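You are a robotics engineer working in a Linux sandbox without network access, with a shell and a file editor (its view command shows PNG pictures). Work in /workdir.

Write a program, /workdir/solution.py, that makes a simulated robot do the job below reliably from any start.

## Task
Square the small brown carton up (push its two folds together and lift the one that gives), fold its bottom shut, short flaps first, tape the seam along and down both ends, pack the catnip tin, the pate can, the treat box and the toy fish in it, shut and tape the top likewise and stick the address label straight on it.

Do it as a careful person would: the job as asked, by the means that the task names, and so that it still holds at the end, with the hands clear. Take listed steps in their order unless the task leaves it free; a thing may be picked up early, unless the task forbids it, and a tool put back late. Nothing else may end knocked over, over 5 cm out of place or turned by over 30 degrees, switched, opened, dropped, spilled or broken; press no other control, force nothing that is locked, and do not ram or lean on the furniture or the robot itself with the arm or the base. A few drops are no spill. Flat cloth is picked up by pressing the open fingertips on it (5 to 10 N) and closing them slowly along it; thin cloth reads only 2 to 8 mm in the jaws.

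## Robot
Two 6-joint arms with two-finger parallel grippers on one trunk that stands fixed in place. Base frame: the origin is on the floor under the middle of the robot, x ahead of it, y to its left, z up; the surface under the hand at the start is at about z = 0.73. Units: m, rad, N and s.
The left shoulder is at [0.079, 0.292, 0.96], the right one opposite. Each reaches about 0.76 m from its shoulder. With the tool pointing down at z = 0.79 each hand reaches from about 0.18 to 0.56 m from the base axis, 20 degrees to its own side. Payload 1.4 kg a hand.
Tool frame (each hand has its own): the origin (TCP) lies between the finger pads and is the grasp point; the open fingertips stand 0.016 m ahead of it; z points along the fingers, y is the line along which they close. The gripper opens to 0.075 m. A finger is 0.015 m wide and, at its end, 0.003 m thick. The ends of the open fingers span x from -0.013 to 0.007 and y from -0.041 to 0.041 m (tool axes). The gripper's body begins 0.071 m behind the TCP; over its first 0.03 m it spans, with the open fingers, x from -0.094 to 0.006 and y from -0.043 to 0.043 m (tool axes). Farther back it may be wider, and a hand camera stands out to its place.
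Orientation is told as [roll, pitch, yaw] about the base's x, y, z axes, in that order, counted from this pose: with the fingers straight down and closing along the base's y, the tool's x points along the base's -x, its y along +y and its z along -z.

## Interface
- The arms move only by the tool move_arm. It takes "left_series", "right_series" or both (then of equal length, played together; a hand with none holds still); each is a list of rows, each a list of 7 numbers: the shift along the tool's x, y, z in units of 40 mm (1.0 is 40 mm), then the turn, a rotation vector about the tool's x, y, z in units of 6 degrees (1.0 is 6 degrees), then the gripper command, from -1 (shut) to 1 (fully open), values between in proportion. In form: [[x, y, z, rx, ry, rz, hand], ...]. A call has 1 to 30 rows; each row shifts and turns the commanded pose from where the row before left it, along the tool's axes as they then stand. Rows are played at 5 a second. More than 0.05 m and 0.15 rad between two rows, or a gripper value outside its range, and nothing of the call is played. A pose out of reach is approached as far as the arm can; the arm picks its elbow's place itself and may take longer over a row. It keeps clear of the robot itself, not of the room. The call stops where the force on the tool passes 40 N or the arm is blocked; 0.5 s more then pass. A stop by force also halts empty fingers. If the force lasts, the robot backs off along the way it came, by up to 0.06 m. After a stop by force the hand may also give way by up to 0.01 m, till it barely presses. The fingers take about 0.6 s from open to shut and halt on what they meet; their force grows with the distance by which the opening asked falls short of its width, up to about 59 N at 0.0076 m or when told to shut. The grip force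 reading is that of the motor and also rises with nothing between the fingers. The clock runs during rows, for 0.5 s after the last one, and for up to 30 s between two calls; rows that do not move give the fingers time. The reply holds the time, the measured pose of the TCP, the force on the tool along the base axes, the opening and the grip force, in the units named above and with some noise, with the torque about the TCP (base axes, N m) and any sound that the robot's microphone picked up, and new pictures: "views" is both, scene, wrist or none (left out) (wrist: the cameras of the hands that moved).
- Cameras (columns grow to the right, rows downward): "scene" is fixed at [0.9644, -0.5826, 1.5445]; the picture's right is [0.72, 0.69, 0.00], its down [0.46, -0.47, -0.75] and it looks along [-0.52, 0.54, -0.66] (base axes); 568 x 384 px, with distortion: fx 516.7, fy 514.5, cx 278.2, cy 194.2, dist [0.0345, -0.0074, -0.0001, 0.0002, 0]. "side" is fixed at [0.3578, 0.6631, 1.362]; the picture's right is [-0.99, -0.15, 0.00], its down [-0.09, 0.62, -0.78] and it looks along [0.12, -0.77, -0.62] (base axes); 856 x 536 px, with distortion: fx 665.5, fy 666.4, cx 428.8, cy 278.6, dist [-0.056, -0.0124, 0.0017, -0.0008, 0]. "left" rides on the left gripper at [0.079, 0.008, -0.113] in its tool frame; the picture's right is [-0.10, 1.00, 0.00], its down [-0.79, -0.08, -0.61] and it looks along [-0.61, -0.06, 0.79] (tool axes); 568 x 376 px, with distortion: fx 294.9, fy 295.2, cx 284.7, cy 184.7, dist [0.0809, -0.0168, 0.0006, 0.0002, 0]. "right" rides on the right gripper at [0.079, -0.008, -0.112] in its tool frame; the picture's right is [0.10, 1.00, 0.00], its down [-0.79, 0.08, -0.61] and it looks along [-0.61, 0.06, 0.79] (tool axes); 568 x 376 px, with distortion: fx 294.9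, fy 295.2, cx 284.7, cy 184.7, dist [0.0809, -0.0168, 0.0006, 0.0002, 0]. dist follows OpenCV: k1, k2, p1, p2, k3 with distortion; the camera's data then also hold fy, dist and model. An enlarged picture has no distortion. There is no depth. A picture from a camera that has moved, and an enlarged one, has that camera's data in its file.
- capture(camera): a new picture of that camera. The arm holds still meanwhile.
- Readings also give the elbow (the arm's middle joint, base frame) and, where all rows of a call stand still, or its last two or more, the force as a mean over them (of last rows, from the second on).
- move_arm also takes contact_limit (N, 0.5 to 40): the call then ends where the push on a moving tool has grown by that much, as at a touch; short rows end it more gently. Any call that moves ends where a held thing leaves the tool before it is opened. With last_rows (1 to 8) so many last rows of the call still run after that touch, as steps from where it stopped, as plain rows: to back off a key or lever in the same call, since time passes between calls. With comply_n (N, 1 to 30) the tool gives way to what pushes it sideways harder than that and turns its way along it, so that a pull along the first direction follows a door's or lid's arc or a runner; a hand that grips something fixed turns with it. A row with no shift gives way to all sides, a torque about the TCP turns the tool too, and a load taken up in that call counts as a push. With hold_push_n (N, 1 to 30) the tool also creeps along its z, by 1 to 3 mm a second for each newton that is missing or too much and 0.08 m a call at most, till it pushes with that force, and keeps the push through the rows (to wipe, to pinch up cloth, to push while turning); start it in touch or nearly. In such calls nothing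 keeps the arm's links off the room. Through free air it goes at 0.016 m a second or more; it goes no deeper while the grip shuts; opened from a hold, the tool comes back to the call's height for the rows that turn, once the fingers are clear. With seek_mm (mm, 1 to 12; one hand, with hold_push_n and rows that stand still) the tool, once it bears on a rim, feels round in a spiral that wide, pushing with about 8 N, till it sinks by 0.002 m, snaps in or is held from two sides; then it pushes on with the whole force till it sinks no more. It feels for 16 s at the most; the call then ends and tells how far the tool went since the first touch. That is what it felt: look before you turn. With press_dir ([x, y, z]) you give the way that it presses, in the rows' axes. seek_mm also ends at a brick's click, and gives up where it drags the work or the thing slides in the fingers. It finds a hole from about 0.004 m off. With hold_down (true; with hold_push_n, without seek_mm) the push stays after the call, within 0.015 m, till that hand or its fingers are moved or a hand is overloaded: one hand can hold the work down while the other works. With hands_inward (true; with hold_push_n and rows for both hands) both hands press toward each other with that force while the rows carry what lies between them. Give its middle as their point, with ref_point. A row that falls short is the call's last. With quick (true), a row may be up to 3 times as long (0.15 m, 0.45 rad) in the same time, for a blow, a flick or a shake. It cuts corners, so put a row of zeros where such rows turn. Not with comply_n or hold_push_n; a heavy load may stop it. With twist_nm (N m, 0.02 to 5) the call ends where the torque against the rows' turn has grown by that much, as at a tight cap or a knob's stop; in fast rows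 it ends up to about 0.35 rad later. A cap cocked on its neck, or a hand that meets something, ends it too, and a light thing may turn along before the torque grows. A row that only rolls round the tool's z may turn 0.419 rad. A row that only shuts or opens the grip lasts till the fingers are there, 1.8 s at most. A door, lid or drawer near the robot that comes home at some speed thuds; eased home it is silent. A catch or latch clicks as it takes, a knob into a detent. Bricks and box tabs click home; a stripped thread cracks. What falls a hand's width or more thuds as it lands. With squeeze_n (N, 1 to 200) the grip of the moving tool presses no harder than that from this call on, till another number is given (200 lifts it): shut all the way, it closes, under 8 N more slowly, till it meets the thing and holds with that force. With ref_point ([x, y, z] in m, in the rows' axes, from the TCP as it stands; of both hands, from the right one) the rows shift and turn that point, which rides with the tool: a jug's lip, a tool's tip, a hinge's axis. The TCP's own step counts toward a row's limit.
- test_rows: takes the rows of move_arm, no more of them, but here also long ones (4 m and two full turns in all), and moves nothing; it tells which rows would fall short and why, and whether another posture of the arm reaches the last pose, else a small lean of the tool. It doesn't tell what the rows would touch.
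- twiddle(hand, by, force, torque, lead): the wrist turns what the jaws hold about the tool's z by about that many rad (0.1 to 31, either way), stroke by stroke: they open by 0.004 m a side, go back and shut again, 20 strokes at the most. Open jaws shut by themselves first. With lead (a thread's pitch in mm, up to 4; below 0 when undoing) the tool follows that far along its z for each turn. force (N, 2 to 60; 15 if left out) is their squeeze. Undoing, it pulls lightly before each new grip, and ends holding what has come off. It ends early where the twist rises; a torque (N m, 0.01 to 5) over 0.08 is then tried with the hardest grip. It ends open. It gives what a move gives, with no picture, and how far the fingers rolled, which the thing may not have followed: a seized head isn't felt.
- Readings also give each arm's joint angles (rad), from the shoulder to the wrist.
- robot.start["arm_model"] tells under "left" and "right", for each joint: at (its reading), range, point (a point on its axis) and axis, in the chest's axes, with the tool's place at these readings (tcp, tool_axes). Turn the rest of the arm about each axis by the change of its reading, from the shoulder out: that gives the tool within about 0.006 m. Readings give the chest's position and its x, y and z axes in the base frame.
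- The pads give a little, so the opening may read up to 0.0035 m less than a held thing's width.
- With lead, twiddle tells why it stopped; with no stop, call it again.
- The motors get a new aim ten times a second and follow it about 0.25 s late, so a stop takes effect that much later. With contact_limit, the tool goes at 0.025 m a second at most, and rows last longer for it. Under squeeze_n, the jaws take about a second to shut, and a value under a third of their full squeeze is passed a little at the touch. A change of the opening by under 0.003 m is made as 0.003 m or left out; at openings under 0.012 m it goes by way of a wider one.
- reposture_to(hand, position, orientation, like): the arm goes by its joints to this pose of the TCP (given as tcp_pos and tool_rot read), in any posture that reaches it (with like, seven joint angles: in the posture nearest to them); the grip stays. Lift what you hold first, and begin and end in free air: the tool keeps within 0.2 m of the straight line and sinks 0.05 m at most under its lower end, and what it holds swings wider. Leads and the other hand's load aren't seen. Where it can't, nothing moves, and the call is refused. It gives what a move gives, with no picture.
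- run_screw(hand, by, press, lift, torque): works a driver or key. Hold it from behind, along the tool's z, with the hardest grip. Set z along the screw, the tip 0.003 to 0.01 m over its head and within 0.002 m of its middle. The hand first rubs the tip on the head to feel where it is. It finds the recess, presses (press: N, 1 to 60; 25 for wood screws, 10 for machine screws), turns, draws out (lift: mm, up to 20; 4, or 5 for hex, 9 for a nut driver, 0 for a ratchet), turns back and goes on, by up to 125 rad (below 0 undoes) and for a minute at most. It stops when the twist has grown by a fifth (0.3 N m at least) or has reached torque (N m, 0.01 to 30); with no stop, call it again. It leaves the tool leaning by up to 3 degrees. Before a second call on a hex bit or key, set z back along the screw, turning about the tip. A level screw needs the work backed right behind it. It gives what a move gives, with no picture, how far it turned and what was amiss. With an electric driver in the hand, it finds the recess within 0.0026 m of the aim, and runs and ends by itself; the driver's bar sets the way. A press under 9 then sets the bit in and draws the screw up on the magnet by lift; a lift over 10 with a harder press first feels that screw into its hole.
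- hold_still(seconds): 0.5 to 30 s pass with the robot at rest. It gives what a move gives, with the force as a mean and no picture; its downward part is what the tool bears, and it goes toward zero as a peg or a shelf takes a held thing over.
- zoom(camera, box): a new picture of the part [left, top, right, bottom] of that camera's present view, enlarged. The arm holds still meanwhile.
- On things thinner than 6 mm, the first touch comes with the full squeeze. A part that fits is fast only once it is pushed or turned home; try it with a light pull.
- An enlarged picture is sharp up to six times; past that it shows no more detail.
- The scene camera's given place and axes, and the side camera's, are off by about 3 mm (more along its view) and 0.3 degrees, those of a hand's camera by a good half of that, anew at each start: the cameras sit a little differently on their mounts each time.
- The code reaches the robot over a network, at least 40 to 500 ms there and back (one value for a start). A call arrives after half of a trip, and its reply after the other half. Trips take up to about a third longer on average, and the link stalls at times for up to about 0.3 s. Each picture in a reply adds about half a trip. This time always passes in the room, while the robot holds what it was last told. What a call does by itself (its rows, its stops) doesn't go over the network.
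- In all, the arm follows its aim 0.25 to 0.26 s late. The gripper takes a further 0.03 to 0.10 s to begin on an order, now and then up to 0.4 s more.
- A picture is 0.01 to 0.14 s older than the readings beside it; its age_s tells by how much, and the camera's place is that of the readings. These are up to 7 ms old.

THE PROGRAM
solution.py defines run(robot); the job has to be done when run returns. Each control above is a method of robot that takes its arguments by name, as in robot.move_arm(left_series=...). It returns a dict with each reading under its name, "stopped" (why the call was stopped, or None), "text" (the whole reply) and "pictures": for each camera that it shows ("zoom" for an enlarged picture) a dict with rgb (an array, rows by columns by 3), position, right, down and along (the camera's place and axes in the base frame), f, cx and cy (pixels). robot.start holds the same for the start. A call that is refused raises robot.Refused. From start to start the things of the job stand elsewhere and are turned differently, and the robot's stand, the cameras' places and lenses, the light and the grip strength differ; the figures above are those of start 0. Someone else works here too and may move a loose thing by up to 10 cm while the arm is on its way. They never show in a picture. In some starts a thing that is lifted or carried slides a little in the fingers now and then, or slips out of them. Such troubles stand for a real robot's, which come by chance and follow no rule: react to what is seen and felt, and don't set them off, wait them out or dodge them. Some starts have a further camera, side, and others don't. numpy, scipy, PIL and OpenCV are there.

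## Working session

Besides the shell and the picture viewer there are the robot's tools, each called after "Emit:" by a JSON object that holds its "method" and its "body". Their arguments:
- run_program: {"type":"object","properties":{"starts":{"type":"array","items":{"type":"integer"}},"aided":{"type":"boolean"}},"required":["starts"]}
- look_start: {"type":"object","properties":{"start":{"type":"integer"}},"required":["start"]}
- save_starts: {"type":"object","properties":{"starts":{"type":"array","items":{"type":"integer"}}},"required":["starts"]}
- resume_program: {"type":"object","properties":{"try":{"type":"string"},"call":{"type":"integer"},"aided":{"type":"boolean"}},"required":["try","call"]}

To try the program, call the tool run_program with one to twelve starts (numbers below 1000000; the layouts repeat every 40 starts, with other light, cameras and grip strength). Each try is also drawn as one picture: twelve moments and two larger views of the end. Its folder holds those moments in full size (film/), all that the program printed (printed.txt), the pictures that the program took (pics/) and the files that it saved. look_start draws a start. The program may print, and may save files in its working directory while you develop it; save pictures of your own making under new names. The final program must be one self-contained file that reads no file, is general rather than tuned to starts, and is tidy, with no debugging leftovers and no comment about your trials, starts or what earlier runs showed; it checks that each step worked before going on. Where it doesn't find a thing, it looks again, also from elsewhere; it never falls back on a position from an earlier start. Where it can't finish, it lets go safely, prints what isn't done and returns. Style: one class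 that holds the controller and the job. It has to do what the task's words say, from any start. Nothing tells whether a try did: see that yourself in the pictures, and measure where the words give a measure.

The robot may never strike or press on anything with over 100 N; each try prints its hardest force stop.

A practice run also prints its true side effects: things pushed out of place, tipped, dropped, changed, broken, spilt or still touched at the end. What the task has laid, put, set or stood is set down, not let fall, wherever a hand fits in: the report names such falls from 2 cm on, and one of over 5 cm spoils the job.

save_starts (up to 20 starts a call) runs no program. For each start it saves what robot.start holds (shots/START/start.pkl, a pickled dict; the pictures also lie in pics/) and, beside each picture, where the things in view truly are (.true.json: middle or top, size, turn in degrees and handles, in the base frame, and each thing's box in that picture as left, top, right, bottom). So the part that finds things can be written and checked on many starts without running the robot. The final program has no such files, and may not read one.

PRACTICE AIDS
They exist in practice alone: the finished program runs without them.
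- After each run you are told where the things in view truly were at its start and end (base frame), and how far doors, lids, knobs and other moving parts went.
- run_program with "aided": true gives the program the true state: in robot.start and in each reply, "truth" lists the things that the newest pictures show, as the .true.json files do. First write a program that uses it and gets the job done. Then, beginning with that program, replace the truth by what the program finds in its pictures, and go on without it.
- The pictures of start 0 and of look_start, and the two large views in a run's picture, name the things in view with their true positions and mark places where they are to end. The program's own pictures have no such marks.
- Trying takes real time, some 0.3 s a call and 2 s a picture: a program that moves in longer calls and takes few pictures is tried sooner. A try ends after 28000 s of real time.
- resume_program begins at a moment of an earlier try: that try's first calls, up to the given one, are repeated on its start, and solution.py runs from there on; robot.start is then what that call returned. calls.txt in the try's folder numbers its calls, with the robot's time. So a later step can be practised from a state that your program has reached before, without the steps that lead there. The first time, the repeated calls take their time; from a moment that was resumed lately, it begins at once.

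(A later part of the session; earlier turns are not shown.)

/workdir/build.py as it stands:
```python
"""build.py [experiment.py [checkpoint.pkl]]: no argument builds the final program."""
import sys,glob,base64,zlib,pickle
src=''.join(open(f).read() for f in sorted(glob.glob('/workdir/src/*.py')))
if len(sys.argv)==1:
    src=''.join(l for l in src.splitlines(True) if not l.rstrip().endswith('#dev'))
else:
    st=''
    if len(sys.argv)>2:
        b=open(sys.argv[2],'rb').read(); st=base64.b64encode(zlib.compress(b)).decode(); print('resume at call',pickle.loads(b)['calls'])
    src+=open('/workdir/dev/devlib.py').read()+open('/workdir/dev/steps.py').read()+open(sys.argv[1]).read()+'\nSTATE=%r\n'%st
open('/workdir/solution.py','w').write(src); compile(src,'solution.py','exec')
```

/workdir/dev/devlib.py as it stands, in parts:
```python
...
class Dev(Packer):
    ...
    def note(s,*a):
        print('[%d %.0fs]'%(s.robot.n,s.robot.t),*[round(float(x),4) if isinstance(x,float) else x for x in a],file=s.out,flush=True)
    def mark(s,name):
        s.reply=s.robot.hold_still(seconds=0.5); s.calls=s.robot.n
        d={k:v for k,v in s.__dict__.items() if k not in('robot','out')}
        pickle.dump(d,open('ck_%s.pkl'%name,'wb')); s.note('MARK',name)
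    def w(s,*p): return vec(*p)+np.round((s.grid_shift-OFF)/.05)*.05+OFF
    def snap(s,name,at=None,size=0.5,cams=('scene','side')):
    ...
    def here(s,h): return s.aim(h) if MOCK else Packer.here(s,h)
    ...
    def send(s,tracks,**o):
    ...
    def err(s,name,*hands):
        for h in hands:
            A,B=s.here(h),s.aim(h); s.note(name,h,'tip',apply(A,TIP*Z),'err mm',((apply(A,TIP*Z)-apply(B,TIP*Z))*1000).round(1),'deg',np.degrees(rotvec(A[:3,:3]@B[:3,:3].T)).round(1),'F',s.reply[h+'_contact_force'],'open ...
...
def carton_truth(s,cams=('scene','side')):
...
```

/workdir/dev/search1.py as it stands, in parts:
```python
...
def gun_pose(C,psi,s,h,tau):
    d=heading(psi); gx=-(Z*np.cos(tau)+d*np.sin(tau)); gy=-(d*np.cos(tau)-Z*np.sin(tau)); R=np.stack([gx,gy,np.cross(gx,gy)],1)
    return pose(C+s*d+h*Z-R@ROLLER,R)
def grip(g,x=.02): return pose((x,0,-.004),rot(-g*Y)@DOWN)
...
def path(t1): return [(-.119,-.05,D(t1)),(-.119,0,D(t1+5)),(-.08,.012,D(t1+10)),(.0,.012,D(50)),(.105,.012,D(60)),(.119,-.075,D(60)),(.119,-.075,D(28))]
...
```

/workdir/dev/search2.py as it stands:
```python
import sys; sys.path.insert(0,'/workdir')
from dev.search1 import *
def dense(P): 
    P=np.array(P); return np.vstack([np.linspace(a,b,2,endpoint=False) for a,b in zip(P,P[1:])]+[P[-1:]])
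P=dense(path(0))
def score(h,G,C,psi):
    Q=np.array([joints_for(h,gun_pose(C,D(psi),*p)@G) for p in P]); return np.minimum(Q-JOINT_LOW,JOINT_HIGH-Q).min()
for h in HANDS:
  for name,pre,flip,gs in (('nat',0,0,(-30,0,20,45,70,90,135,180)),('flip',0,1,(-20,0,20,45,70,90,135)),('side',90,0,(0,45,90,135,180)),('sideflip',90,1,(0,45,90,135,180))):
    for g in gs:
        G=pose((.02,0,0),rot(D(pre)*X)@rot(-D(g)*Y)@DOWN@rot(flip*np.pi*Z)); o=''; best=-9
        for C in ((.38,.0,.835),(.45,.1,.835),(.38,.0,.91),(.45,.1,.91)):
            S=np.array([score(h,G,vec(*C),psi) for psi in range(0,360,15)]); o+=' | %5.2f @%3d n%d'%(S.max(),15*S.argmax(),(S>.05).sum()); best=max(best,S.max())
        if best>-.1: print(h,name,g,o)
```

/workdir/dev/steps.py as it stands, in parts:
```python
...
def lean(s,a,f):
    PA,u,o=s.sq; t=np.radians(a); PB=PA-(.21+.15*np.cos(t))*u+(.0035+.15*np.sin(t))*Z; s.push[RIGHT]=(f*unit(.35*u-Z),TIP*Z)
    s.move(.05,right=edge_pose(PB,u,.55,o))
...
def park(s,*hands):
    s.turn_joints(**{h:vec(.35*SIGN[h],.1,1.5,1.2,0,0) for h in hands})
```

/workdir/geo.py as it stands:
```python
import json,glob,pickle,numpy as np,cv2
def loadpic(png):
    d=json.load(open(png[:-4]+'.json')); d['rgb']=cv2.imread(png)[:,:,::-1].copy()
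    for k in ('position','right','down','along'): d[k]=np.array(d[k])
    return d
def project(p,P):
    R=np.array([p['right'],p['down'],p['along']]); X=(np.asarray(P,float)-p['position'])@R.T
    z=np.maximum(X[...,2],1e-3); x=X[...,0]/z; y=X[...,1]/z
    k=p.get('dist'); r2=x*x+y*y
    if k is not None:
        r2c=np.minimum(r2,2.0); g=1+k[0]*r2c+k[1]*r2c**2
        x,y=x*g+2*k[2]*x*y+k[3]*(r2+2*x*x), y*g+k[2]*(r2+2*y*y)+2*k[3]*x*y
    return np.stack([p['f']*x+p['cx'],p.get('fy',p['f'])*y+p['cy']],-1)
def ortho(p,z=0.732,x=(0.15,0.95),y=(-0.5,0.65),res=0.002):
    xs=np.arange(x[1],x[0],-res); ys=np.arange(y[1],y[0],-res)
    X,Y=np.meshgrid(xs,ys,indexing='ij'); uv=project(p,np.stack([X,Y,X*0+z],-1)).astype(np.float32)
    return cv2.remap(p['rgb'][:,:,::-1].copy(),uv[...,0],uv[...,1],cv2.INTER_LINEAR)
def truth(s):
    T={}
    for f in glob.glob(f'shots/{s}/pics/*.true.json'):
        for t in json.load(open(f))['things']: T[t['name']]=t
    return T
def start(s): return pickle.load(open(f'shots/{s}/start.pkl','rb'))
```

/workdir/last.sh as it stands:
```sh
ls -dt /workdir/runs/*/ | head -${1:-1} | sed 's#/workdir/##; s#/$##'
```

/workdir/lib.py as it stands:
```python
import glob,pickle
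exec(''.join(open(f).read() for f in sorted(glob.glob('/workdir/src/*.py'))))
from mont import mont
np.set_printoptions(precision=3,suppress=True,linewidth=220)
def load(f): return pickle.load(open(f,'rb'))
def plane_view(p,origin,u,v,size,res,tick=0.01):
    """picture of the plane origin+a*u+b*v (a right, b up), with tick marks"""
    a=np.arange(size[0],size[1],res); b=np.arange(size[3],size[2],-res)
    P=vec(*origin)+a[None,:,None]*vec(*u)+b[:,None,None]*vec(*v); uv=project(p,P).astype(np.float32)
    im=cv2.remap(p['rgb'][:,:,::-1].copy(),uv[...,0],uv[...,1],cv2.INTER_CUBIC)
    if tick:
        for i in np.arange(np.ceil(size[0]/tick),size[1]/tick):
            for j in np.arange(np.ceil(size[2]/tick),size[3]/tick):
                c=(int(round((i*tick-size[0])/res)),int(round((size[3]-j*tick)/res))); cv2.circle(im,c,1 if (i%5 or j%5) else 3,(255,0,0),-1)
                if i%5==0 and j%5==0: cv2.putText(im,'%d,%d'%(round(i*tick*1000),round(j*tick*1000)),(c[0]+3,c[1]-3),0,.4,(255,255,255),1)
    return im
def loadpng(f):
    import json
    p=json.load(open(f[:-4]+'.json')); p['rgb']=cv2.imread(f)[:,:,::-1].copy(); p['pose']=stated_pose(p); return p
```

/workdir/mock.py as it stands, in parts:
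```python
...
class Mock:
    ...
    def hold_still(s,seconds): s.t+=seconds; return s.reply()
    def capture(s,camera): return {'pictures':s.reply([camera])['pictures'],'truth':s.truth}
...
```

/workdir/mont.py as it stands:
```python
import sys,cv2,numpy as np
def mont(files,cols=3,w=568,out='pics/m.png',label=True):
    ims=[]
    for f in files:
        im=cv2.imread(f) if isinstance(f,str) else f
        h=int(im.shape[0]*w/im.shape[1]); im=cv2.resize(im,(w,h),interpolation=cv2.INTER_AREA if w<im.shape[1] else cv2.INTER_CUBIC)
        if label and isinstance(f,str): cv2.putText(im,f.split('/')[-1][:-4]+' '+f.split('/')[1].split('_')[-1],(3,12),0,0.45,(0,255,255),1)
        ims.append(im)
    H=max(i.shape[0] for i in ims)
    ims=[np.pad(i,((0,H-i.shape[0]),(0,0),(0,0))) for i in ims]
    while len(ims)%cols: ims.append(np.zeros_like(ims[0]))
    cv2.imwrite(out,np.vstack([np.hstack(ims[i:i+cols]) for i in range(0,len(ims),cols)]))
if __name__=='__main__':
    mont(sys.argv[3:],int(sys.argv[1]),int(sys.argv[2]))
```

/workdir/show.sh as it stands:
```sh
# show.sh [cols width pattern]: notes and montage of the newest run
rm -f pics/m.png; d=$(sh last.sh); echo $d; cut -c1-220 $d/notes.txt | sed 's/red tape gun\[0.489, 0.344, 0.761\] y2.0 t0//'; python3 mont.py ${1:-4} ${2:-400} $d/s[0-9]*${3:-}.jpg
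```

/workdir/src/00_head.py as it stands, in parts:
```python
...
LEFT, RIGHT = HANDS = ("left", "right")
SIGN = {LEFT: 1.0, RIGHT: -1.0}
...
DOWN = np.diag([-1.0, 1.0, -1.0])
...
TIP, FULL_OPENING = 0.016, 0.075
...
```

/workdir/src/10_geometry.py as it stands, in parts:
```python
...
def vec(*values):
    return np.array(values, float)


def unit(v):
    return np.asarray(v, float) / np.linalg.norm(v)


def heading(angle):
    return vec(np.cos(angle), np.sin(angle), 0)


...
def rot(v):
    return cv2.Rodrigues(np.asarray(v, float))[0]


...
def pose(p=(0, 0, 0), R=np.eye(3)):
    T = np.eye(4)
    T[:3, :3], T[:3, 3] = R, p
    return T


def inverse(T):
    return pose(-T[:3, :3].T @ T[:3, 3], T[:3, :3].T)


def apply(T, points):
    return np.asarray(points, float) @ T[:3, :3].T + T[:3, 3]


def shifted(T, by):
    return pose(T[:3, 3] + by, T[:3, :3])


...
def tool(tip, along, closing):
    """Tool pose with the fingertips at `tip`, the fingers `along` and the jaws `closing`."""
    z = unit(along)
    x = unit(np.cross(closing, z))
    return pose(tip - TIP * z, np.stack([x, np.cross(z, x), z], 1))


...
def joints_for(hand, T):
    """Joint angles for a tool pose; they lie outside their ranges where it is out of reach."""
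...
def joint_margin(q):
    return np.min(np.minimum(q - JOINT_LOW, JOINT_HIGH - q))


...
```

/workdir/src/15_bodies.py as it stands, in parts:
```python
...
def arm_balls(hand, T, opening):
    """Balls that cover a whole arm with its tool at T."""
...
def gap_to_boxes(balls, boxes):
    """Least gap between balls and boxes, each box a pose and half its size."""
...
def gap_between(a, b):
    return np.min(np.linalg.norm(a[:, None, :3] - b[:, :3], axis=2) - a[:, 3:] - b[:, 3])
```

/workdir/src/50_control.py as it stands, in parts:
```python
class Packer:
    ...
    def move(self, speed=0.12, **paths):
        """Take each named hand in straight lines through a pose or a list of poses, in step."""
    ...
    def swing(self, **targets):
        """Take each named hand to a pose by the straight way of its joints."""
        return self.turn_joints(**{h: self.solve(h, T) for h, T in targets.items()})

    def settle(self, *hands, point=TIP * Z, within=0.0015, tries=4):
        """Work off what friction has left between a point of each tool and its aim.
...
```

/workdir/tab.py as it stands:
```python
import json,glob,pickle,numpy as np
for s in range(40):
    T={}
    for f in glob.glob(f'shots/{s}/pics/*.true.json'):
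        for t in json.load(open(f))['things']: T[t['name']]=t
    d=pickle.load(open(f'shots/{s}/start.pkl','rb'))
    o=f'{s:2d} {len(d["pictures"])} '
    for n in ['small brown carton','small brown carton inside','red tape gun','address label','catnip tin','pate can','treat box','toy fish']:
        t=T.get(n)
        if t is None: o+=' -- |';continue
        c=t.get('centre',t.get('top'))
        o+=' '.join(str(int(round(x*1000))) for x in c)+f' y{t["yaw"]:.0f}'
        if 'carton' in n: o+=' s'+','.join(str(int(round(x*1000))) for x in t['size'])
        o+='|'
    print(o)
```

View /workdir/pics/m.png

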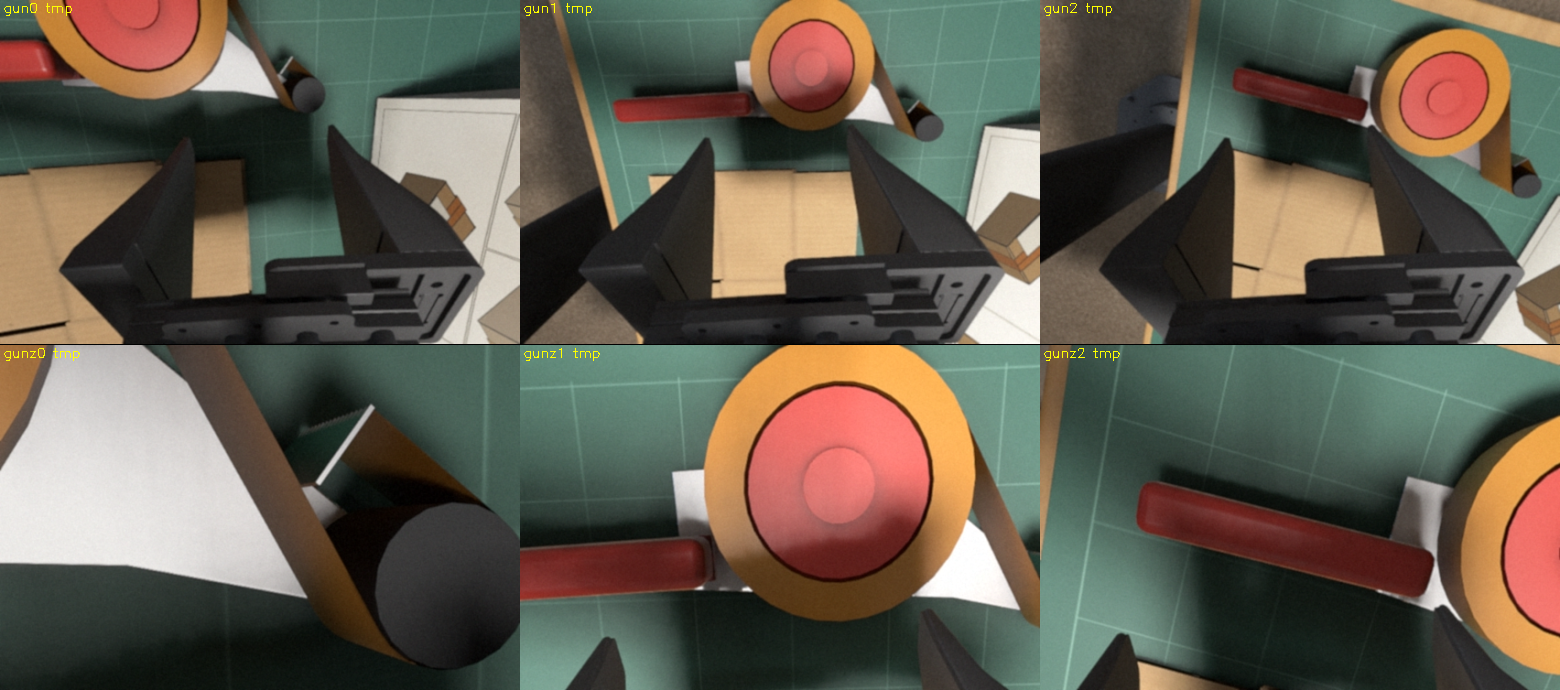

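```bash
cd /workdir && time python3 dev/search2.py; python3 tab.py | head -45
```

```text
left nat 135  |  0.41 @195 n2 |  0.41 @210 n2 |  0.24 @210 n1 |  0.19 @225 n1
left nat 180  |  0.43 @240 n3 |  0.44 @255 n3 |  0.51 @240 n5 |  0.52 @255 n5
left flip -20  | -0.30 @ 45 n0 | -0.31 @ 60 n0 |  0.09 @ 15 n2 |  0.09 @ 30 n2
left flip 0  |  0.39 @ 30 n3 |  0.38 @ 45 n4 |  0.53 @ 45 n5 |  0.54 @ 60 n5
left flip 20  |  0.48 @ 60 n5 |  0.47 @ 75 n5 |  0.56 @ 75 n4 |  0.59 @ 90 n4
left flip 45  |  0.39 @ 75 n2 |  0.38 @ 90 n2 |  0.33 @ 60 n1 |  0.31 @ 75 n1
right nat 135  |  0.39 @285 n2 | -0.74 @300 n0 |  0.33 @300 n1 | -1.16 @300 n0
right nat 180  |  0.39 @330 n3 |  0.54 @315 n3 |  0.53 @315 n5 |  0.72 @315 n4
right flip -20  | -0.33 @135 n0 |  0.00 @135 n0 |  0.10 @105 n2 |  0.24 @135 n3
right flip 0  |  0.43 @120 n3 |  0.57 @135 n3 |  0.51 @120 n5 |  0.75 @135 n3
right flip 20  |  0.52 @150 n4 |  0.70 @150 n3 |  0.52 @150 n5 |  0.58 @150 n2
right flip 45  |  0.41 @165 n2 | -0.70 @150 n0 |  0.24 @150 n1 | -1.14 @150 n0
 0 4 460 140 734 y-90 s210,101,4|415 140 810 y-90 s198,138|489 344 761 y2|590 -240 807 y-90|368 -196 750 y91|418 -288 747 y-147|448 -195 748 y-87|657 -101 743 y-46|
 1 4 414 192 734 y-65 s210,101,4|373 174 810 y-65 s198,138| -- |565 -200 807 y-79|577 -64 750 y78|325 -91 747 y-22|442 -146 748 y96|295 -219 743 y-39|
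 2 4 445 78 734 y-99 s210,101,4|401 85 810 y-99 s198,138| -- |592 -350 807 y-67|372 -208 750 y-87|292 -332 747 y6|445 -271 748 y17|374 -374 743 y-131|
 3 4 465 194 734 y-53 s210,101,4|429 167 810 y-53 s198,138| -- |565 -157 807 y-119|339 -3 750 y161|265 -176 747 y-85|436 -90 748 y-20|292 -73 743 y175|
 4 4 353 236 734 y-74 s210,101,4|310 223 810 y-74 s198,138| -- |532 -157 807 y-107|214 108 750 y-174|276 -156 747 y-6|433 -81 748 y174|375 -194 743 y116|
 5 4 537 112 734 y-97 s210,101,4|493 117 810 y-97 s198,138| -- |658 -239 807 y-69|411 -237 750 y-90|420 -315 747 y-177|526 -195 748 y-180|528 -310 743 y59|
 6 4 488 245 734 y-74 s210,101,4|445 232 810 y-74 s198,138| -- |670 -85 807 y-76|493 -72 750 y-105|446 -170 747 y119|574 -106 748 y-1|556 -197 743 y142|
 7 4 429 33 734 y-12 s210,101,4|421 -11 810 y-12 s198,138| -- |618 -302 807 y-99|664 -195 750 y-89|366 -325 747 y42|486 -217 748 y-116|499 -367 743 y-90|
 8 4 447 85 734 y-76 s210,101,4|404 73 810 y-76 s198,138| -- |644 -272 807 y-98|478 -223 750 y-92|352 -280 747 y-25|719 -37 748 y-165|551 -280 743 y120|
 9 4 386 184 734 y-88 s210,101,4|341 183 810 y-88 s198,138| -- |559 -229 807 y-118|315 -132 750 y44|376 -234 747 y81|411 -149 748 y-55|575 -89 743 y-155|
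10 4 483 185 734 y-106 s210,101,4|440 197 810 y-106 s198,138| -- |640 -140 807 y-84|403 -113 750 y77|391 -215 747 y114|670 13 748 y-162|302 -79 743 y-103|
11 4 406 284 734 y-96 s210,101,4|361 289 810 y-96 s198,138| -- |476 -157 807 y-102|258 -5 750 y-66|335 -116 747 y37|360 -29 748 y93|573 -20 743 y-96|
12 4 447 195 734 y-74 s210,101,4|404 183 810 y-74 s198,138| -- |623 -120 807 y-98|365 -110 750 y-66|395 -232 747 y-44|522 -130 748 y-167|527 -244 743 y27|
13 4 510 90 734 y-90 s210,101,4|465 90 810 y-90 s198,138| -- |640 -290 807 y-90|368 -232 750 y-73|368 -329 747 y-166|455 -261 748 y-74|528 -366 743 y50|
14 4  -- |398 89 810 y-112 s198,138| -- |552 -340 807 y-120|268 -289 750 y-109|270 -375 747 y-157|349 -229 748 y-23|414 -374 743 y33|
15 4 438 264 734 y172 s210,101,4|444 309 810 y172 s198,138| -- |490 -90 807 y-90|250 -158 750 y12|434 88 747 y86|351 -162 748 y148|236 -17 743 y-99|
16 4 437 204 734 y-83 s210,101,4|393 199 810 y-83 s198,138|483 451 761 y0|624 -154 807 y-126|315 -107 750 y-179|387 -122 747 y-76|493 -119 748 y-170|417 -216 743 y-131|
17 4 372 70 734 y-88 s210,101,4|328 68 810 y-88 s198,138| -- |570 -303 807 y-109|333 -260 750 y-99|324 -353 747 y-142|562 -168 748 y37|427 -259 743 y65|
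18 4 515 71 734 y-121 s210,101,4|477 95 810 y-121 s198,138| -- |518 -365 807 y-58|269 -251 750 y-81|377 -385 747 y113|419 -216 748 y-70|597 -151 743 y67|
19 4 410 140 734 y-90 s210,101,4|365 140 810 y-90 s198,138| -- |540 -240 807 y-90|317 -217 750 y-81|282 -295 747 y-84|436 -187 748 y42|593 -144 743 y-6|
20 4 301 184 734 y-80 s210,101,4|258 176 810 y-80 s198,138|410 392 761 y-2|513 -205 807 y-112|260 -151 750 y-131|260 -269 747 y75|569 -71 748 y145|351 -153 743 y-139|
21 4 602 115 734 y159 s210,101,4|618 156 810 y159 s198,138| -- |640 -190 807 y-90|395 -145 750 y-90|410 -26 747 y109|536 -122 748 y-157|497 -235 743 y-5|
22 4 367 69 734 y-100 s210,101,4|323 77 810 y-100 s198,138|409 280 761 y0|528 -309 807 y-77|253 -225 750 y-23|333 -253 747 y-15|520 -175 748 y89|433 -327 743 y84|
23 4 501 180 734 y-63 s210,101,4|461 160 810 y-63 s198,138| -- |622 -145 807 y-63|350 50 750 y-79|381 -216 747 y-62|457 -108 748 y-112|482 -222 743 y-15|
24 4 580 248 734 y-97 s210,101,4|536 254 810 y-97 s198,138|482 460 761 y0|542 -200 807 y-90|348 87 750 y180|342 -122 747 y71|462 -73 748 y-162|411 -203 743 y-11|
25 4 461 223 734 y-107 s210,101,4|418 236 810 y-107 s198,138|425 448 761 y7|484 -166 807 y-84|287 -68 750 y-157|273 -222 747 y-114|380 -64 748 y37|362 -202 743 y63|
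26 4 328 279 734 y-104 s210,101,4|285 290 810 y-104 s198,138| -- |448 -70 807 y-99|250 -118 750 y22|337 -131 747 y-180|306 -28 748 y82|440 -181 743 y-172|
27 4 460 140 734 y-90 s210,101,4|415 140 810 y-90 s198,138| -- |590 -240 807 y-90|387 -289 750 y-159|307 -297 747 y83|467 -187 748 y-76|470 -300 743 y172|
28 4 362 166 734 y-77 s210,101,4|318 156 810 y-77 s198,138| -- |620 -221 807 y-112|385 -193 750 y-94|300 -277 747 y163|510 -130 748 y20|484 -227 743 y-151|
29 4 575 237 734 y-110 s210,101,4|533 252 810 y-110 s198,138|496 450 761 y4|623 -194 807 y-83|394 -10 750 y-19|389 -184 747 y47|507 -81 748 y-103|525 -213 743 y160|
30 4 410 190 734 y-90 s210,101,4|365 190 810 y-90 s198,138| -- |540 -190 807 y-90|349 -157 750 y93|278 -275 747 y50|597 -56 748 y55|385 -268 743 y5|
31 4 367 299 734 y-87 s210,101,4|322 296 810 y-87 s198,138| -- |483 -60 807 y-111|222 67 750 y-62|254 -126 747 y167|324 -18 748 y54|358 -149 743 y3|
32 4 496 141 734 y-123 s210,101,4|459 165 810 y-123 s198,138|433 341 761 y1|539 -218 807 y-89|337 -95 750 y-167|360 -290 747 y-133|392 -178 748 y-77|451 -261 743 y-2|
33 4 387 122 734 y25 s210,101,4|406 81 810 y25 s198,138| -- |535 -208 807 y-88|283 -43 750 y128|309 -148 747 y113|429 -209 748 y-128|437 -106 743 y-22|
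34 4 345 102 734 y-70 s210,101,4|303 87 810 y-70 s198,138| -- |526 -238 807 y-96|319 -245 750 y113|317 -368 747 y-159|401 -243 748 y14|425 -336 743 y177|
35 4 441 286 734 y-68 s210,101,4|400 269 810 y-68 s198,138| -- |624 -101 807 y-112|665 42 750 y-19|387 -121 747 y19|502 -37 748 y-3|468 -155 743 y-96|
36 4 446 186 734 y-101 s210,101,4|402 195 810 y-101 s198,138| -- |566 -231 807 y-104|594 0 750 y5|292 -195 747 y173|381 -113 748 y-74|408 -280 743 y23|
37 4 381 201 734 y-74 s210,101,4|338 188 810 y-74 s198,138| -- |544 -173 807 y-98|281 -84 750 y-37|328 -201 747 y-124|429 -113 748 y131|445 -222 743 y-8|
38 4 344 217 734 y-84 s210,101,4|300 213 810 y-84 s198,138|353 424 761 y1|524 -130 807 y-86|279 -83 750 y178|319 -204 747 y64|536 46 748 y-16|395 -140 743 y-104|
39 4 434 252 734 y-101 s210,101,4|391 260 810 y-101 s198,138| -- |561 -87 807 y-65|627 68 750 y-110|298 -127 747 y-114|299 -45 748 y-104|450 -92 743 y165|
real	0m4.327s
user	0m4.435s
sys	0m0.039s
```

```bash
cd /workdir && cat > dev/search3.py <<'E'
import sys; sys.path.insert(0,'/workdir')
from dev.search1 import *
def dense(P): 
    P=np.array(P); return np.vstack([np.linspace(a,b,2,endpoint=False) for a,b in zip(P,P[1:])]+[P[-1:]])
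P=dense([(-.119,-.05,0),(-.119,0,D(5)),(-.08,.012,D(10)),(.0,.012,D(50)),(.105,.012,D(60)),(.119,-.075,D(60)),(.119,-.075,D(28))])
def gunboxes(T): return [(T@pose((.005,0,0)),vec(.065,.011,.015)),(T@pose((.13,.027,0)),vec(.052,.052,.029)),(T@pose((.22,-.02,0)),vec(.03,.025,.029))]
def best_hold(C,psi,LA,GB,both):
    d=heading(psi); e=np.cross(d,Z); best=(-9,)
    for s in ((.0,.04,.07) if both else (-.04,0,.04)):
        for sk in ((45,70,90,110,135,225,250,270,290,315) if both else (0,180)):
            y=heading(psi+D(sk))
            for t in (-50,-35,-20,0,20,35,50):
                T=tool(C+s*d+(0 if both else .06)*e,rot(y*D(t))@-Z,y)
                m=min(joint_margin(joints_for(RIGHT,shifted(T,z*Z))) for z in (0,.05 if both else .02))
                if m/5<best[0]: continue
                B=arm_balls(RIGHT,T,.06); g=min(min(gap_between(B,a) for a in LA),gap_to_boxes(B,GB))
                best=max(best,(round(min(m/5,g),3),s,sk,t))
    return best
for top in (.91,.835):
 for c in ((.35,0),(.42,.0),(.35,.12),(.42,.12),(.48,.05)):
  for psi in (30,45,60,75,90):
    o=[]
    for g in (0,20):
        G=pose((.03,0,0),rot(-D(g)*Y)@DOWN@rot(np.pi*Z)); C=vec(*c,top); GP=[gun_pose(C,D(psi),*p) for p in P]
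        m=min(joint_margin(joints_for(LEFT,T@G)) for T in GP)
        if m<.05: continue
        LA=[arm_balls(LEFT,T@G,.022) for T in GP]
        a=best_hold(C,D(psi),LA[:5:2],sum((gunboxes(T) for T in GP[:5:2]),[]),True); b=best_hold(C,D(psi),LA[4:9],sum((gunboxes(T) for T in GP[4:]),[]),False)
        if min(a[0],b[0])>.005: o.append((g,round(m,2),a,b))
    if o: print(top,c,psi,str(o).replace('np.float64',''))
E
time python3 dev/search3.py
```

```text
0.91 (0.35, 0) 30 [(0, (0.47), ((0.022), 0.07, 135, -50), ((0.031), 0, 0, 50)), (20, (0.23), ((0.022), 0.07, 135, -50), ((0.031), 0, 0, 50))]
0.91 (0.42, 0.0) 30 [(0, (0.47), ((0.02), 0.07, 135, -50), ((0.021), -0.04, 0, 35))]
0.91 (0.35, 0.12) 30 [(0, (0.23), ((0.03), 0.07, 135, -50), ((0.031), 0.04, 0, 50))]
0.91 (0.42, 0.12) 30 [(0, (0.26), ((0.026), 0.07, 135, -50), ((0.031), -0.04, 0, 50))]
0.835 (0.35, 0) 30 [(0, (0.33), ((0.022), 0.07, 135, -50), ((0.031), 0.04, 0, 50)), (20, (0.23), ((0.022), 0.07, 135, -50), ((0.031), 0.04, 0, 50))]
0.835 (0.42, 0.0) 30 [(0, (0.44), ((0.02), 0.07, 135, -50), ((0.031), -0.04, 0, 50))]
0.835 (0.35, 0.12) 45 [(0, (0.12), ((0.02), 0.07, 135, -50), ((0.029), -0.04, 180, -50)), (20, (0.16), ((0.02), 0.07, 135, -50), ((0.029), -0.04, 180, -50))]
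0.835 (0.42, 0.12) 30 [(0, (0.13), ((0.026), 0.07, 135, -50), ((0.031), -0.04, 0, 50))]
real	0m5.443s
user	0m5.438s
sys	0m0.105s
```

```bash
cd /workdir
cat >> dev/steps.py <<'E'
def turn_by_flap(s,K,to,turn,top):
    u=unit(K[:3,0]*[1,1,0]); u=u*np.sign(u[1]); n=np.cross(Z,u); c=K[:3,3]
    G=tool(c+.0767*n+(top-c[2]+.04)*Z,-Z-.3*u,n); M=pose(np.r_[to[:2],c[2]],rot(turn*Z))@pose(-c)
    s.opening[LEFT]=.04; s.swing(left=shifted(G,.05*Z)); s.move(left=G); s.grip(25,left=0)
    s.move(.06,left=[shifted(G,.005*Z),shifted(M@G,.005*Z),M@G]); s.grip(left=.04); s.move(left=shifted(M@G,.05*Z))
def fold_pair(s,c,u,half,end,r,o,t,lean,F,hold=6):
    s.opening={h:o for h in HANDS}
    def at(h,a,gap=.002):
        n=SIGN[h]*u; a=np.radians(a); z=unit(-n*np.sin(t)-Z*np.cos(t)+lean[h]*np.cross(u,Z))
        return tool(c+n*half+r*(Z*np.cos(a)-n*np.sin(a))+gap*(n*np.cos(a)+Z*np.sin(a)),z,u)@pose((.002,-SIGN[h]*o/2,0))
    s.swing(**{h:shifted(at(h,0,.012),.035*Z) for h in HANDS}); s.move(**{h:at(h,0,.008) for h in HANDS}); s.snap('fp0',c,.4,('scene',))
    for a in np.linspace(0,end,7)[1:]:
        s.push={h:(-F*min(1,a/40)*(SIGN[h]*u*np.cos(np.radians(a))+Z*np.sin(np.radians(a))),TIP*Z) for h in HANDS}
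        s.move(.05,**{h:at(h,a) for h in HANDS})
    s.robot.hold_still(seconds=hold); s.snap('fp',c,.4,('scene',)); s.err('',*HANDS); s.push={h:None for h in HANDS}
    s.move(.06,**{h:[at(h,70),at(h,40),shifted(at(h,0,.02),.03*Z)] for h in HANDS})
ROLLER=vec(.238,-.033,0); GUN_COM=vec(.108,.015,0)
def gun_truth(s):
    s.robot.capture(camera='scene'); t=s.robot.truth['red tape gun']; return pose(s.w(*t['handles'][0]),rot(np.radians(t['yaw'])*Z))
def take_gun(s,T,flip):
    s.G=pose((.04 if flip else .028,0,-.009),DOWN@rot(flip*np.pi*Z)); s.opening[LEFT]=.05; s.gun_home=False
    s.swing(left=shifted(T@s.G,.08*Z)); s.move(left=shifted(T@s.G,.004*Z)); s.settle(LEFT); s.move(left=T@s.G); s.grip(left=0)
    s.G=inverse(T)@s.here(LEFT); s.G[1,3]=0; s.G[:3,:3]=tool(Z,s.G[:3,2]*[1,0,1],Y*(1-2*flip))[:3,:3]
    s.load[LEFT]=(4*Z,apply(inverse(s.G),GUN_COM)); s.move(.06,left=shifted(T@s.G,.03*Z))
def put_gun(s,T):
    s.move(left=shifted(T@s.G,.03*Z)); s.move(.04,left=shifted(T@s.G,-.002*Z)); s.load[LEFT]=None; s.send({LEFT:[s.goal[LEFT]]})
    s.grip(left=.05); s.move(left=shifted(T@s.G,.09*Z))
def gun_pose(C,d,a,h,tau):
    gx=-(Z*np.cos(tau)+d*np.sin(tau)); gy=-(d*np.cos(tau)-Z*np.sin(tau)); R=np.stack([gx,gy,np.cross(gx,gy)],1)
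    return pose(C+a*d+h*Z-R@ROLLER,R)
E
cat > dev/e19.py <<'E'
def experiment(s):
    s.watch=('','red tape gun'); D=np.radians
    K,th=s.carton_truth()
    if MOCK: K=pose(s.w(.422,.04,.858),K[:3,:3])
    turn_by_flap(s,K,s.w(.42,.02,0),D(-60),.909); park(s,LEFT)
    K,th=s.carton_truth()
    if MOCK: K=pose(s.w(.42,.02,.858),rot(D(-60)*Z)@K[:3,:3])
    u=unit(K[:3,1]*[1,1,0]) if not MOCK else heading(D(120)); u=u*np.sign(u[1])
    fold_pair(s,K[:3,3]+.0507*Z,u,.0767,90,.055,.025,.6,{LEFT:0.1,RIGHT:.35},6); park(s,*HANDS); s.snap('long',K[:3,3],.5)
    T=gun_truth(s); take_gun(s,T,0); T2=pose(s.w(.40,.355,.761),rot(D(-80)*Z))@pose((-.13,-.027,0)); put_gun(s,T2)
    s.snap('turned',(.42,.35,.8),.5,('scene',)); T=T2 if MOCK else gun_truth(s); s.note(T2[:3,3],T[:3,3]); take_gun(s,T,1); s.snap('flipped',(.42,.35,.8),.5,('scene',)); s.note(s.G); s.mark('gun')
E
python3 build.py dev/e19.py runs/037_start0/ck_short.pkl && python3 mock.py
```

```text
resume at call 236
  RANGE: call 239 left [-0.57  0.11  1.63  1.14 -0.24 -2.12]
  RANGE: call 240 left [-0.57  0.11  1.83  0.94 -0.24 -2.12]
  RANGE: call 241 left [-0.57  0.11  1.83  0.94 -0.24 -2.12]
  RANGE: call 242 left [-0.57  0.11  1.81  0.96 -0.24 -2.12]
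  RANGE: call 244 left [-0.4   0.75  0.7   1.76 -0.22 -0.87]
  RANGE: call 245 left [-0.32  0.69  0.78  1.7  -0.2  -0.78]
  near: call 255 {'arms': 2}
  near: call 256 {'arms': -1}
  near: call 259 {'arms': 2}
mock ok 46 calls 69 s
```

```bash
cd /workdir && python3 - <<'E'
t=open('dev/steps.py').read()
i=t.index('def turn_by_flap'); j=t.index('def fold_pair')
t=t[:i]+t[i:j].replace('-Z-.3*u','-Z+.4*u').replace('LEFT','RIGHT').replace('left=','right=')+t[j:]
open('dev/steps.py','w').write(t)
E
sed -i 's/,.909); park(s,LEFT)/,.909); park(s,RIGHT)/; s/.055,.025,.6,/.052,.025,.68,/' dev/e19.py; python3 build.py dev/e19.py runs/037_start0/ck_short.pkl && python3 mock.py
```

```text
resume at call 236
  RANGE: call 244 right [ 0.86  1.2  -0.21  1.84 -0.1   0.33]
  RANGE: call 245 right [ 0.8   1.14 -0.12  1.81 -0.1   0.31]
  near: call 255 {'arms': 11}
  near: call 256 {'arms': 6}
  near: call 259 {'arms': 10}
mock ok 46 calls 72 s
```

Emit:
{"method": "resume_program", "body": {"try": "037_start0", "call": 236, "aided": true}}

```text
start 0: the program ran to its end; ended at 549 s after 55 calls; force stops 0; side effects: none; picture: runs/038_start0/film.png
truly, at the start (base frame, m): small brown carton middle [0.46, 0.14, 0.734], turned -90.0 degrees; catnip tin middle [0.368, -0.196, 0.75], turned 91.0 degrees; small brown carton inside top [0.415, 0.14, 0.81], turned -90.0 degrees; pate can middle [0.418, -0.288, 0.747], turned -147.0 degrees; treat box middle [0.448, -0.195, 0.748], turned -87.0 degrees; toy fish middle [0.657, -0.101, 0.743], turned -46.0 degrees; address label middle [0.59, -0.24, 0.807], turned -90.0 degrees; small brown carton left bottom flap middle [0.375, 0.17, 0.74], turned to 0.0 degrees (shut 90.0, open 0.0); small brown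 carton front bottom flap middle [0.371, 0.14, 0.734], turned to 0.0 degrees (shut 90.0, open 0.0); small brown carton left wall middle [0.46, 0.17, 0.74], turned to 2.0 degrees (shut 90.0, open 0.0); small brown carton back bottom flap middle [0.371, -0.01, 0.743], turned to 0.0 degrees (shut 90.0, open 0.0); small brown carton left top flap middle [0.545, 0.17, 0.74], turned to 0.0 degrees (shut 90.0, open 0.0); small brown carton front top flap middle [0.549, 0.14, 0.734], turned to 0.0 degrees (shut 90.0, open 0.0); small brown carton back wall middle [0.46, -0.01, 0.743], turned to 178.0 degrees (shut 90.0, open 0.0); small brown carton right bottom flap middle [0.375, -0.04, 0.736], turned to -0.0 degrees (shut 90.0, open 0.0); red tape gun middle [0.489, 0.344, 0.761], turned 2.0 degrees
truly, at the end (base frame, m): small brown carton middle [0.419, 0.023, 0.858], turned -148.0 degrees; catnip tin middle [0.327, -0.403, 0.748], turned 91.0 degrees; small brown carton inside top [0.46, -0.042, 0.903], turned -148.0 degrees; pate can middle [0.32, -0.488, 0.745], turned -148.0 degrees; treat box middle [0.423, -0.421, 0.746], turned -87.0 degrees; toy fish middle [0.657, -0.101, 0.743], turned -46.0 degrees; address label middle [0.59, -0.24, 0.807], turned -90.0 degrees; small brown carton right bottom flap middle [0.397, -0.082, 0.919], turned to 68.7 degrees (shut 90.0, open 0.0); small brown carton front bottom flap middle [0.419, 0.023, 0.947], turned to 1.2 degrees (shut 90.0, open 0.0); small brown carton back bottom flap middle [0.496, -0.111, 0.947], turned to -1.5 degrees (shut 90.0, open 0.0); small brown carton right wall middle [0.367, -0.1, 0.858], turned to 87.6 degrees (shut 90.0, open 0.0); small brown carton left bottom flap middle [0.516, -0.005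, 0.917], turned to 71.7 degrees (shut 90.0, open 0.0); red tape gun middle [0.489, 0.344, 0.761], turned 2.0 degrees; small brown carton back wall middle [0.495, -0.11, 0.858], turned to 92.4 degrees (shut 90.0, open 0.0); small brown carton left wall middle [0.548, 0.013, 0.858], turned to 87.6 degrees (shut 90.0, open 0.0); small brown carton right top flap middle [0.367, -0.1, 0.774], turned to 0.0 degrees (shut 90.0, open 0.0)
truly, parts that move: small brown carton left bottom flap turns from 90 (shut) to 0 (open) degrees: 0 at the start, 0 to 123.5 on the way, 71.7 at the end; small brown carton front bottom flap turns from 90 (shut) to 0 (open) degrees: 0 at the start, -1.5 to 5.2 on the way, 1.2 at the end; small brown carton left wall turns from 90 (shut) to 0 (open) degrees: 2 at the start, 2 to 88.8 on the way, 87.6 at the end; small brown carton back bottom flap turns from 90 (shut) to 0 (open) degrees: 0 at the start, -1.9 to 0 on the way, -1.5 at the end; small brown carton left top flap turns from 90 (shut) to 0 (open) degrees: 0 at the start, 0 to 0.1 on the way, 0.1 at the end; small brown carton front top flap turns from 90 (shut) to 0 (open) degrees: 0 at the start, -1.8 to 1.3 on the way, 0.1 at the end; small brown carton back wall turns from 90 (shut) to 0 (open) degrees: 178 at the start, 91.2 to 178 on the way, 92.4 at the end; small brown carton right bottom flap turns from 90 (shut) to 0 (open) degrees: -0 at the start, -0 to 119.3 on the way, 68.7 at the end
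```

```bash
cd /workdir && sh show.sh 3 480
```

```text
runs/038_start0
[245 485s] TEXT right hand out of reach, approached as far as the arm can: row 3 (row 3: joint 4 at its end (1 is at the shoulder); short by 0.011 m and 0.017 rad)
[248 486s] TEXT right hand out of reach, approached as far as the arm can: row 1 (row 1: joint 4 at its end (1 is at the shoulder); short by 0.035 m and 0.122 rad)
[250 487s] SNAP fp0 [0.423, 0.046, 0.858] y-157.0 t90 bb=-2 bw=92 fb=1 ft=-1 lb=72 lt=0 lw=88 rb=69 rt=0 rw=88
[258 499s] SNAP fp  [0.424, 0.045, 0.858] y-157.0 t90 bb=-2 bw=91 fb=5 ft=-2 lb=72 lw=89 rb=69 rt=0 rw=89
[258 499s]  left tip [0.384 0.417 0.886] err mm [-49.7 422.2 -32.9] deg [38.9 11.2 11.5] F [-0.3, -0.9, 1.7] open 0.0252
[258 499s]  right tip [0.423 0.039 0.912] err mm [-20.1  72.4  -4.8] deg [-29.8 -13.7 -13.6] F [-5.9, -0.5, 26.4] open 0.0247
[260 504s] TEXT right hand out of reach, approached as far as the arm can: row 6 (row 6: joint 4 at its end (1 is at the shoulder); short by 0.033 m and 0.105 rad)
[262 504s] SNAP long [0.419, 0.023, 0.858] y-148.0 t90 bb=-2 bt=1 bw=92 fb=1 ft=0 lb=72 lw=88 rb=69 rt=0 rw=88
[273 521s] TEXT left hand out of reach, approached as far as the arm can: row 16 (row 16: joint 6 at its end (1 is at the shoulder); short by 0.006 m and 0.052 rad)
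[278 526s] SNAP turned [0.419, 0.023, 0.858] y-148.0 t90 bb=-2 bt=1 bw=92 fb=1 ft=0 lb=72 lw=88 rb=69 rt=0 rw=88
[279 526s] [0.345 0.474 0.761] [0.39  0.319 0.761]
[290 548s] SNAP flipped  [0.419, 0.023, 0.858] y-148.0 t90 bb=-2 bw=92 fb=1 ft=0 lb=72 lw=88 rb=69 rt=0 rw=88
[290 548s] [[ 0.897  0.    -0.442 -0.07 ]
 [ 0.    -1.     0.     0.   ]
 [-0.442 -0.    -0.897  0.044]
 [ 0.     0.     0.     1.   ]]
[291 549s] MARK gun
```

View /workdir/pics/m.png

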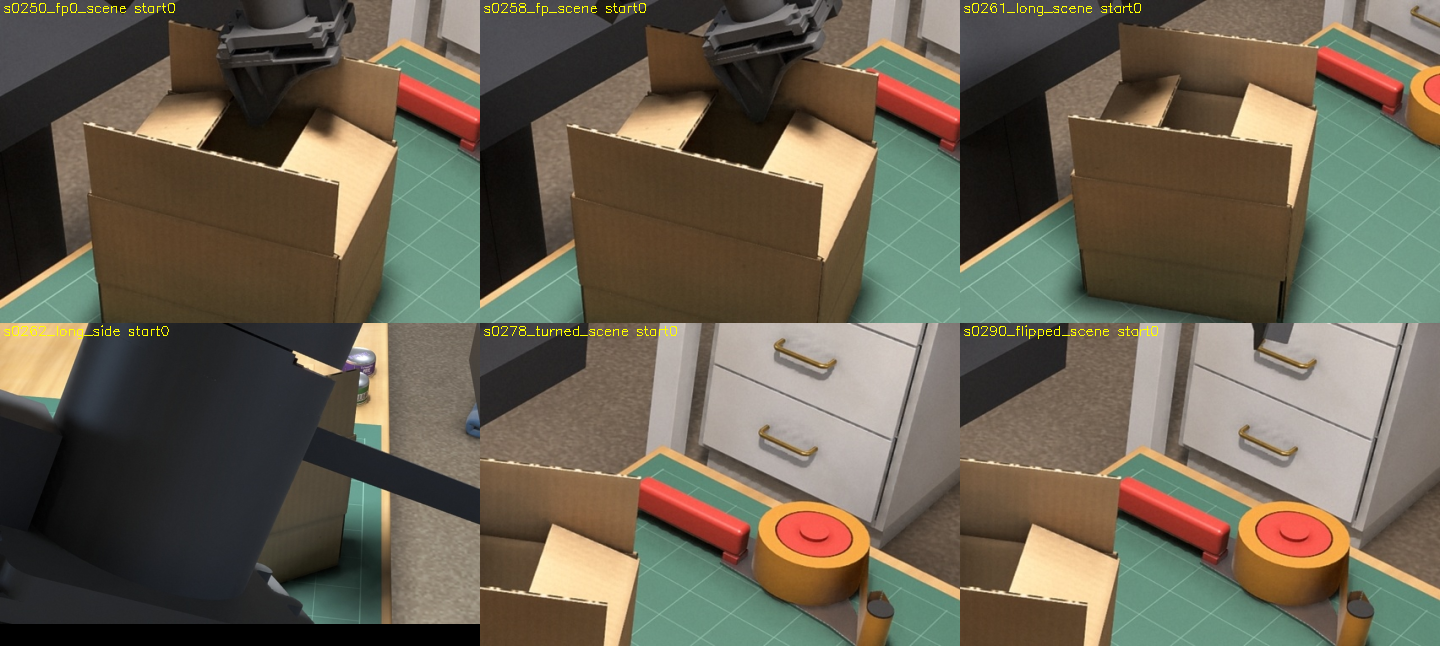

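```bash
cd /workdir
python3 - <<'E'
from lib import *
L=load('runs/038_start0/log.pkl')
for e in L:
    if e['n'] in(245,248): print({k:v for k,v in e['r'].items() if not k.startswith(('left_','right_','chest'))})
import geo
ims=[]
for n in (0,5,24,38):
    p=loadpng('shots/%d/pics/000_scene.png'%n); im=cv2.resize(p['rgb'][:,:,::-1],None,fx=1.4,fy=1.4)
    for c,h in (((.02,0,.85),(.1,.42,.04)),((0,0,1.2),(.025,.025,.31))):
        C=np.array([[i,j,k] for i in(-1,1) for j in(-1,1) for k in(-1,1)]); uv=(project(p,vec(*c)+C*h)*1.4).astype(int)
        for i in range(8):
            for j in range(i):
                if abs(C[i]-C[j]).sum()==2: cv2.line(im,tuple(uv[i].tolist()),tuple(uv[j].tolist()),(0,255,255),1)
    ims.append(im)
cv2.imwrite('pics/m.png',np.vstack([np.hstack(ims[:2]),np.hstack(ims[2:])]))
E
```

```text
{'stopped': None, 'text': "time: 485.0\nleft_tcp_pos: [0.3727, 0.417, 1.035]\nleft_tool_rot: [0.0, -0.342, 0.354]\nleft_contact_force: [1.1, 0.2, -1.5]\nleft_torque: [-0.04, -0.08, 0.01]\nleft_opening: 0.0502\nleft_grasp_force: 0.0\nleft_joint angles: [-0.358, 0.108, 0.0, 1.489, 1.203, 1.571, -0.003]\nleft_elbow: [0.1048, 0.317, 1.2219]\nright_tcp_pos: [0.4297, 0.0342, 0.9395]\nright_tool_rot: [-0.013, -0.241, 0.435]\nright_contact_force: [0.7, 0.3, -1.6]\nright_torque: [0.01, -0.06, -0.05]\nright_opening: 0.0398\nright_grasp_force: 0.1\nright_joint angles: [0.738, 1.096, 0.0, 0.297, 1.524, 1.655, 0.295]\nright_elbow: [0.249, -0.1291, 1.081]\nright hand out of reach, approached as far as the arm can: row 3 (row 3: joint 4 at its end (1 is at the shoulder); short by 0.011 m and 0.017 rad)\nright joints allow a turn about the tool's z of: [1.745, -2.443]\nchest position: [0.0001, 0.0, 0.96]\nchest axes: [[1.0, 0.0, 0.0], [0.0, 1.0, 0.0], [0.0, 0.0, 1.0]]",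 'time': 485.0, 'right hand out of reach, approached as far as the arm can': 'row 3 (row 3: joint 4 at its end (1 is at the shoulder); short by 0.011 m and 0.017 rad)', "right joints allow a turn about the tool's z of": [1.745, -2.443]}
{'stopped': None, 'text': "time: 486.0\nleft_tcp_pos: [0.39, 0.384, 1.032]\nleft_tool_rot: [-0.059, -0.363, 0.342]\nleft_contact_force: [2.1, 0.2, 1.8]\nleft_torque: [0.09, 0.08, -0.02]\nleft_opening: 0.0252\nleft_grasp_force: 0.2\nleft_joint angles: [-0.274, 0.106, 0.0, 1.508, 1.161, 1.536, 0.063]\nleft_elbow: [0.106, 0.3131, 1.2231]\nright_tcp_pos: [0.4263, 0.0351, 0.9454]\nright_tool_rot: [-0.009, -0.245, 0.449]\nright_contact_force: [1.3, 2.0, 0.2]\nright_torque: [-0.03, 0.01, -0.04]\nright_opening: 0.025\nright_grasp_force: 0.0\nright_joint angles: [0.742, 1.077, 0.0, 0.309, 1.524, 1.649, 0.284]\nright_elbow: [0.246, -0.1289, 1.0851]\nright hand out of reach, approached as far as the arm can: row 1 (row 1: joint 4 at its end (1 is at the shoulder); short by 0.035 m and 0.122 rad)\nleft joints allow a turn about the tool's z of: [2.269, -2.094]\nright joints allow a turn about the tool's z of: [1.745, -2.443]\nchest position: [0.0001, 0.0, 0.96]\nchest axes: [[1.0, 0.0, 0.0], [0.0, 1.0, 0.0], [0.0, 0.0, 1.0]]", 'time': 486.0, 'right hand out of reach, approached as far as the arm can': 'row 1 (row 1: joint 4 at its end (1 is at the shoulder); short by 0.035 m and 0.122 rad)', "left joints allow a turn about the tool's z of": [2.269, -2.094], "right joints allow a turn about the tool's z of": [1.745, -2.443]}
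```

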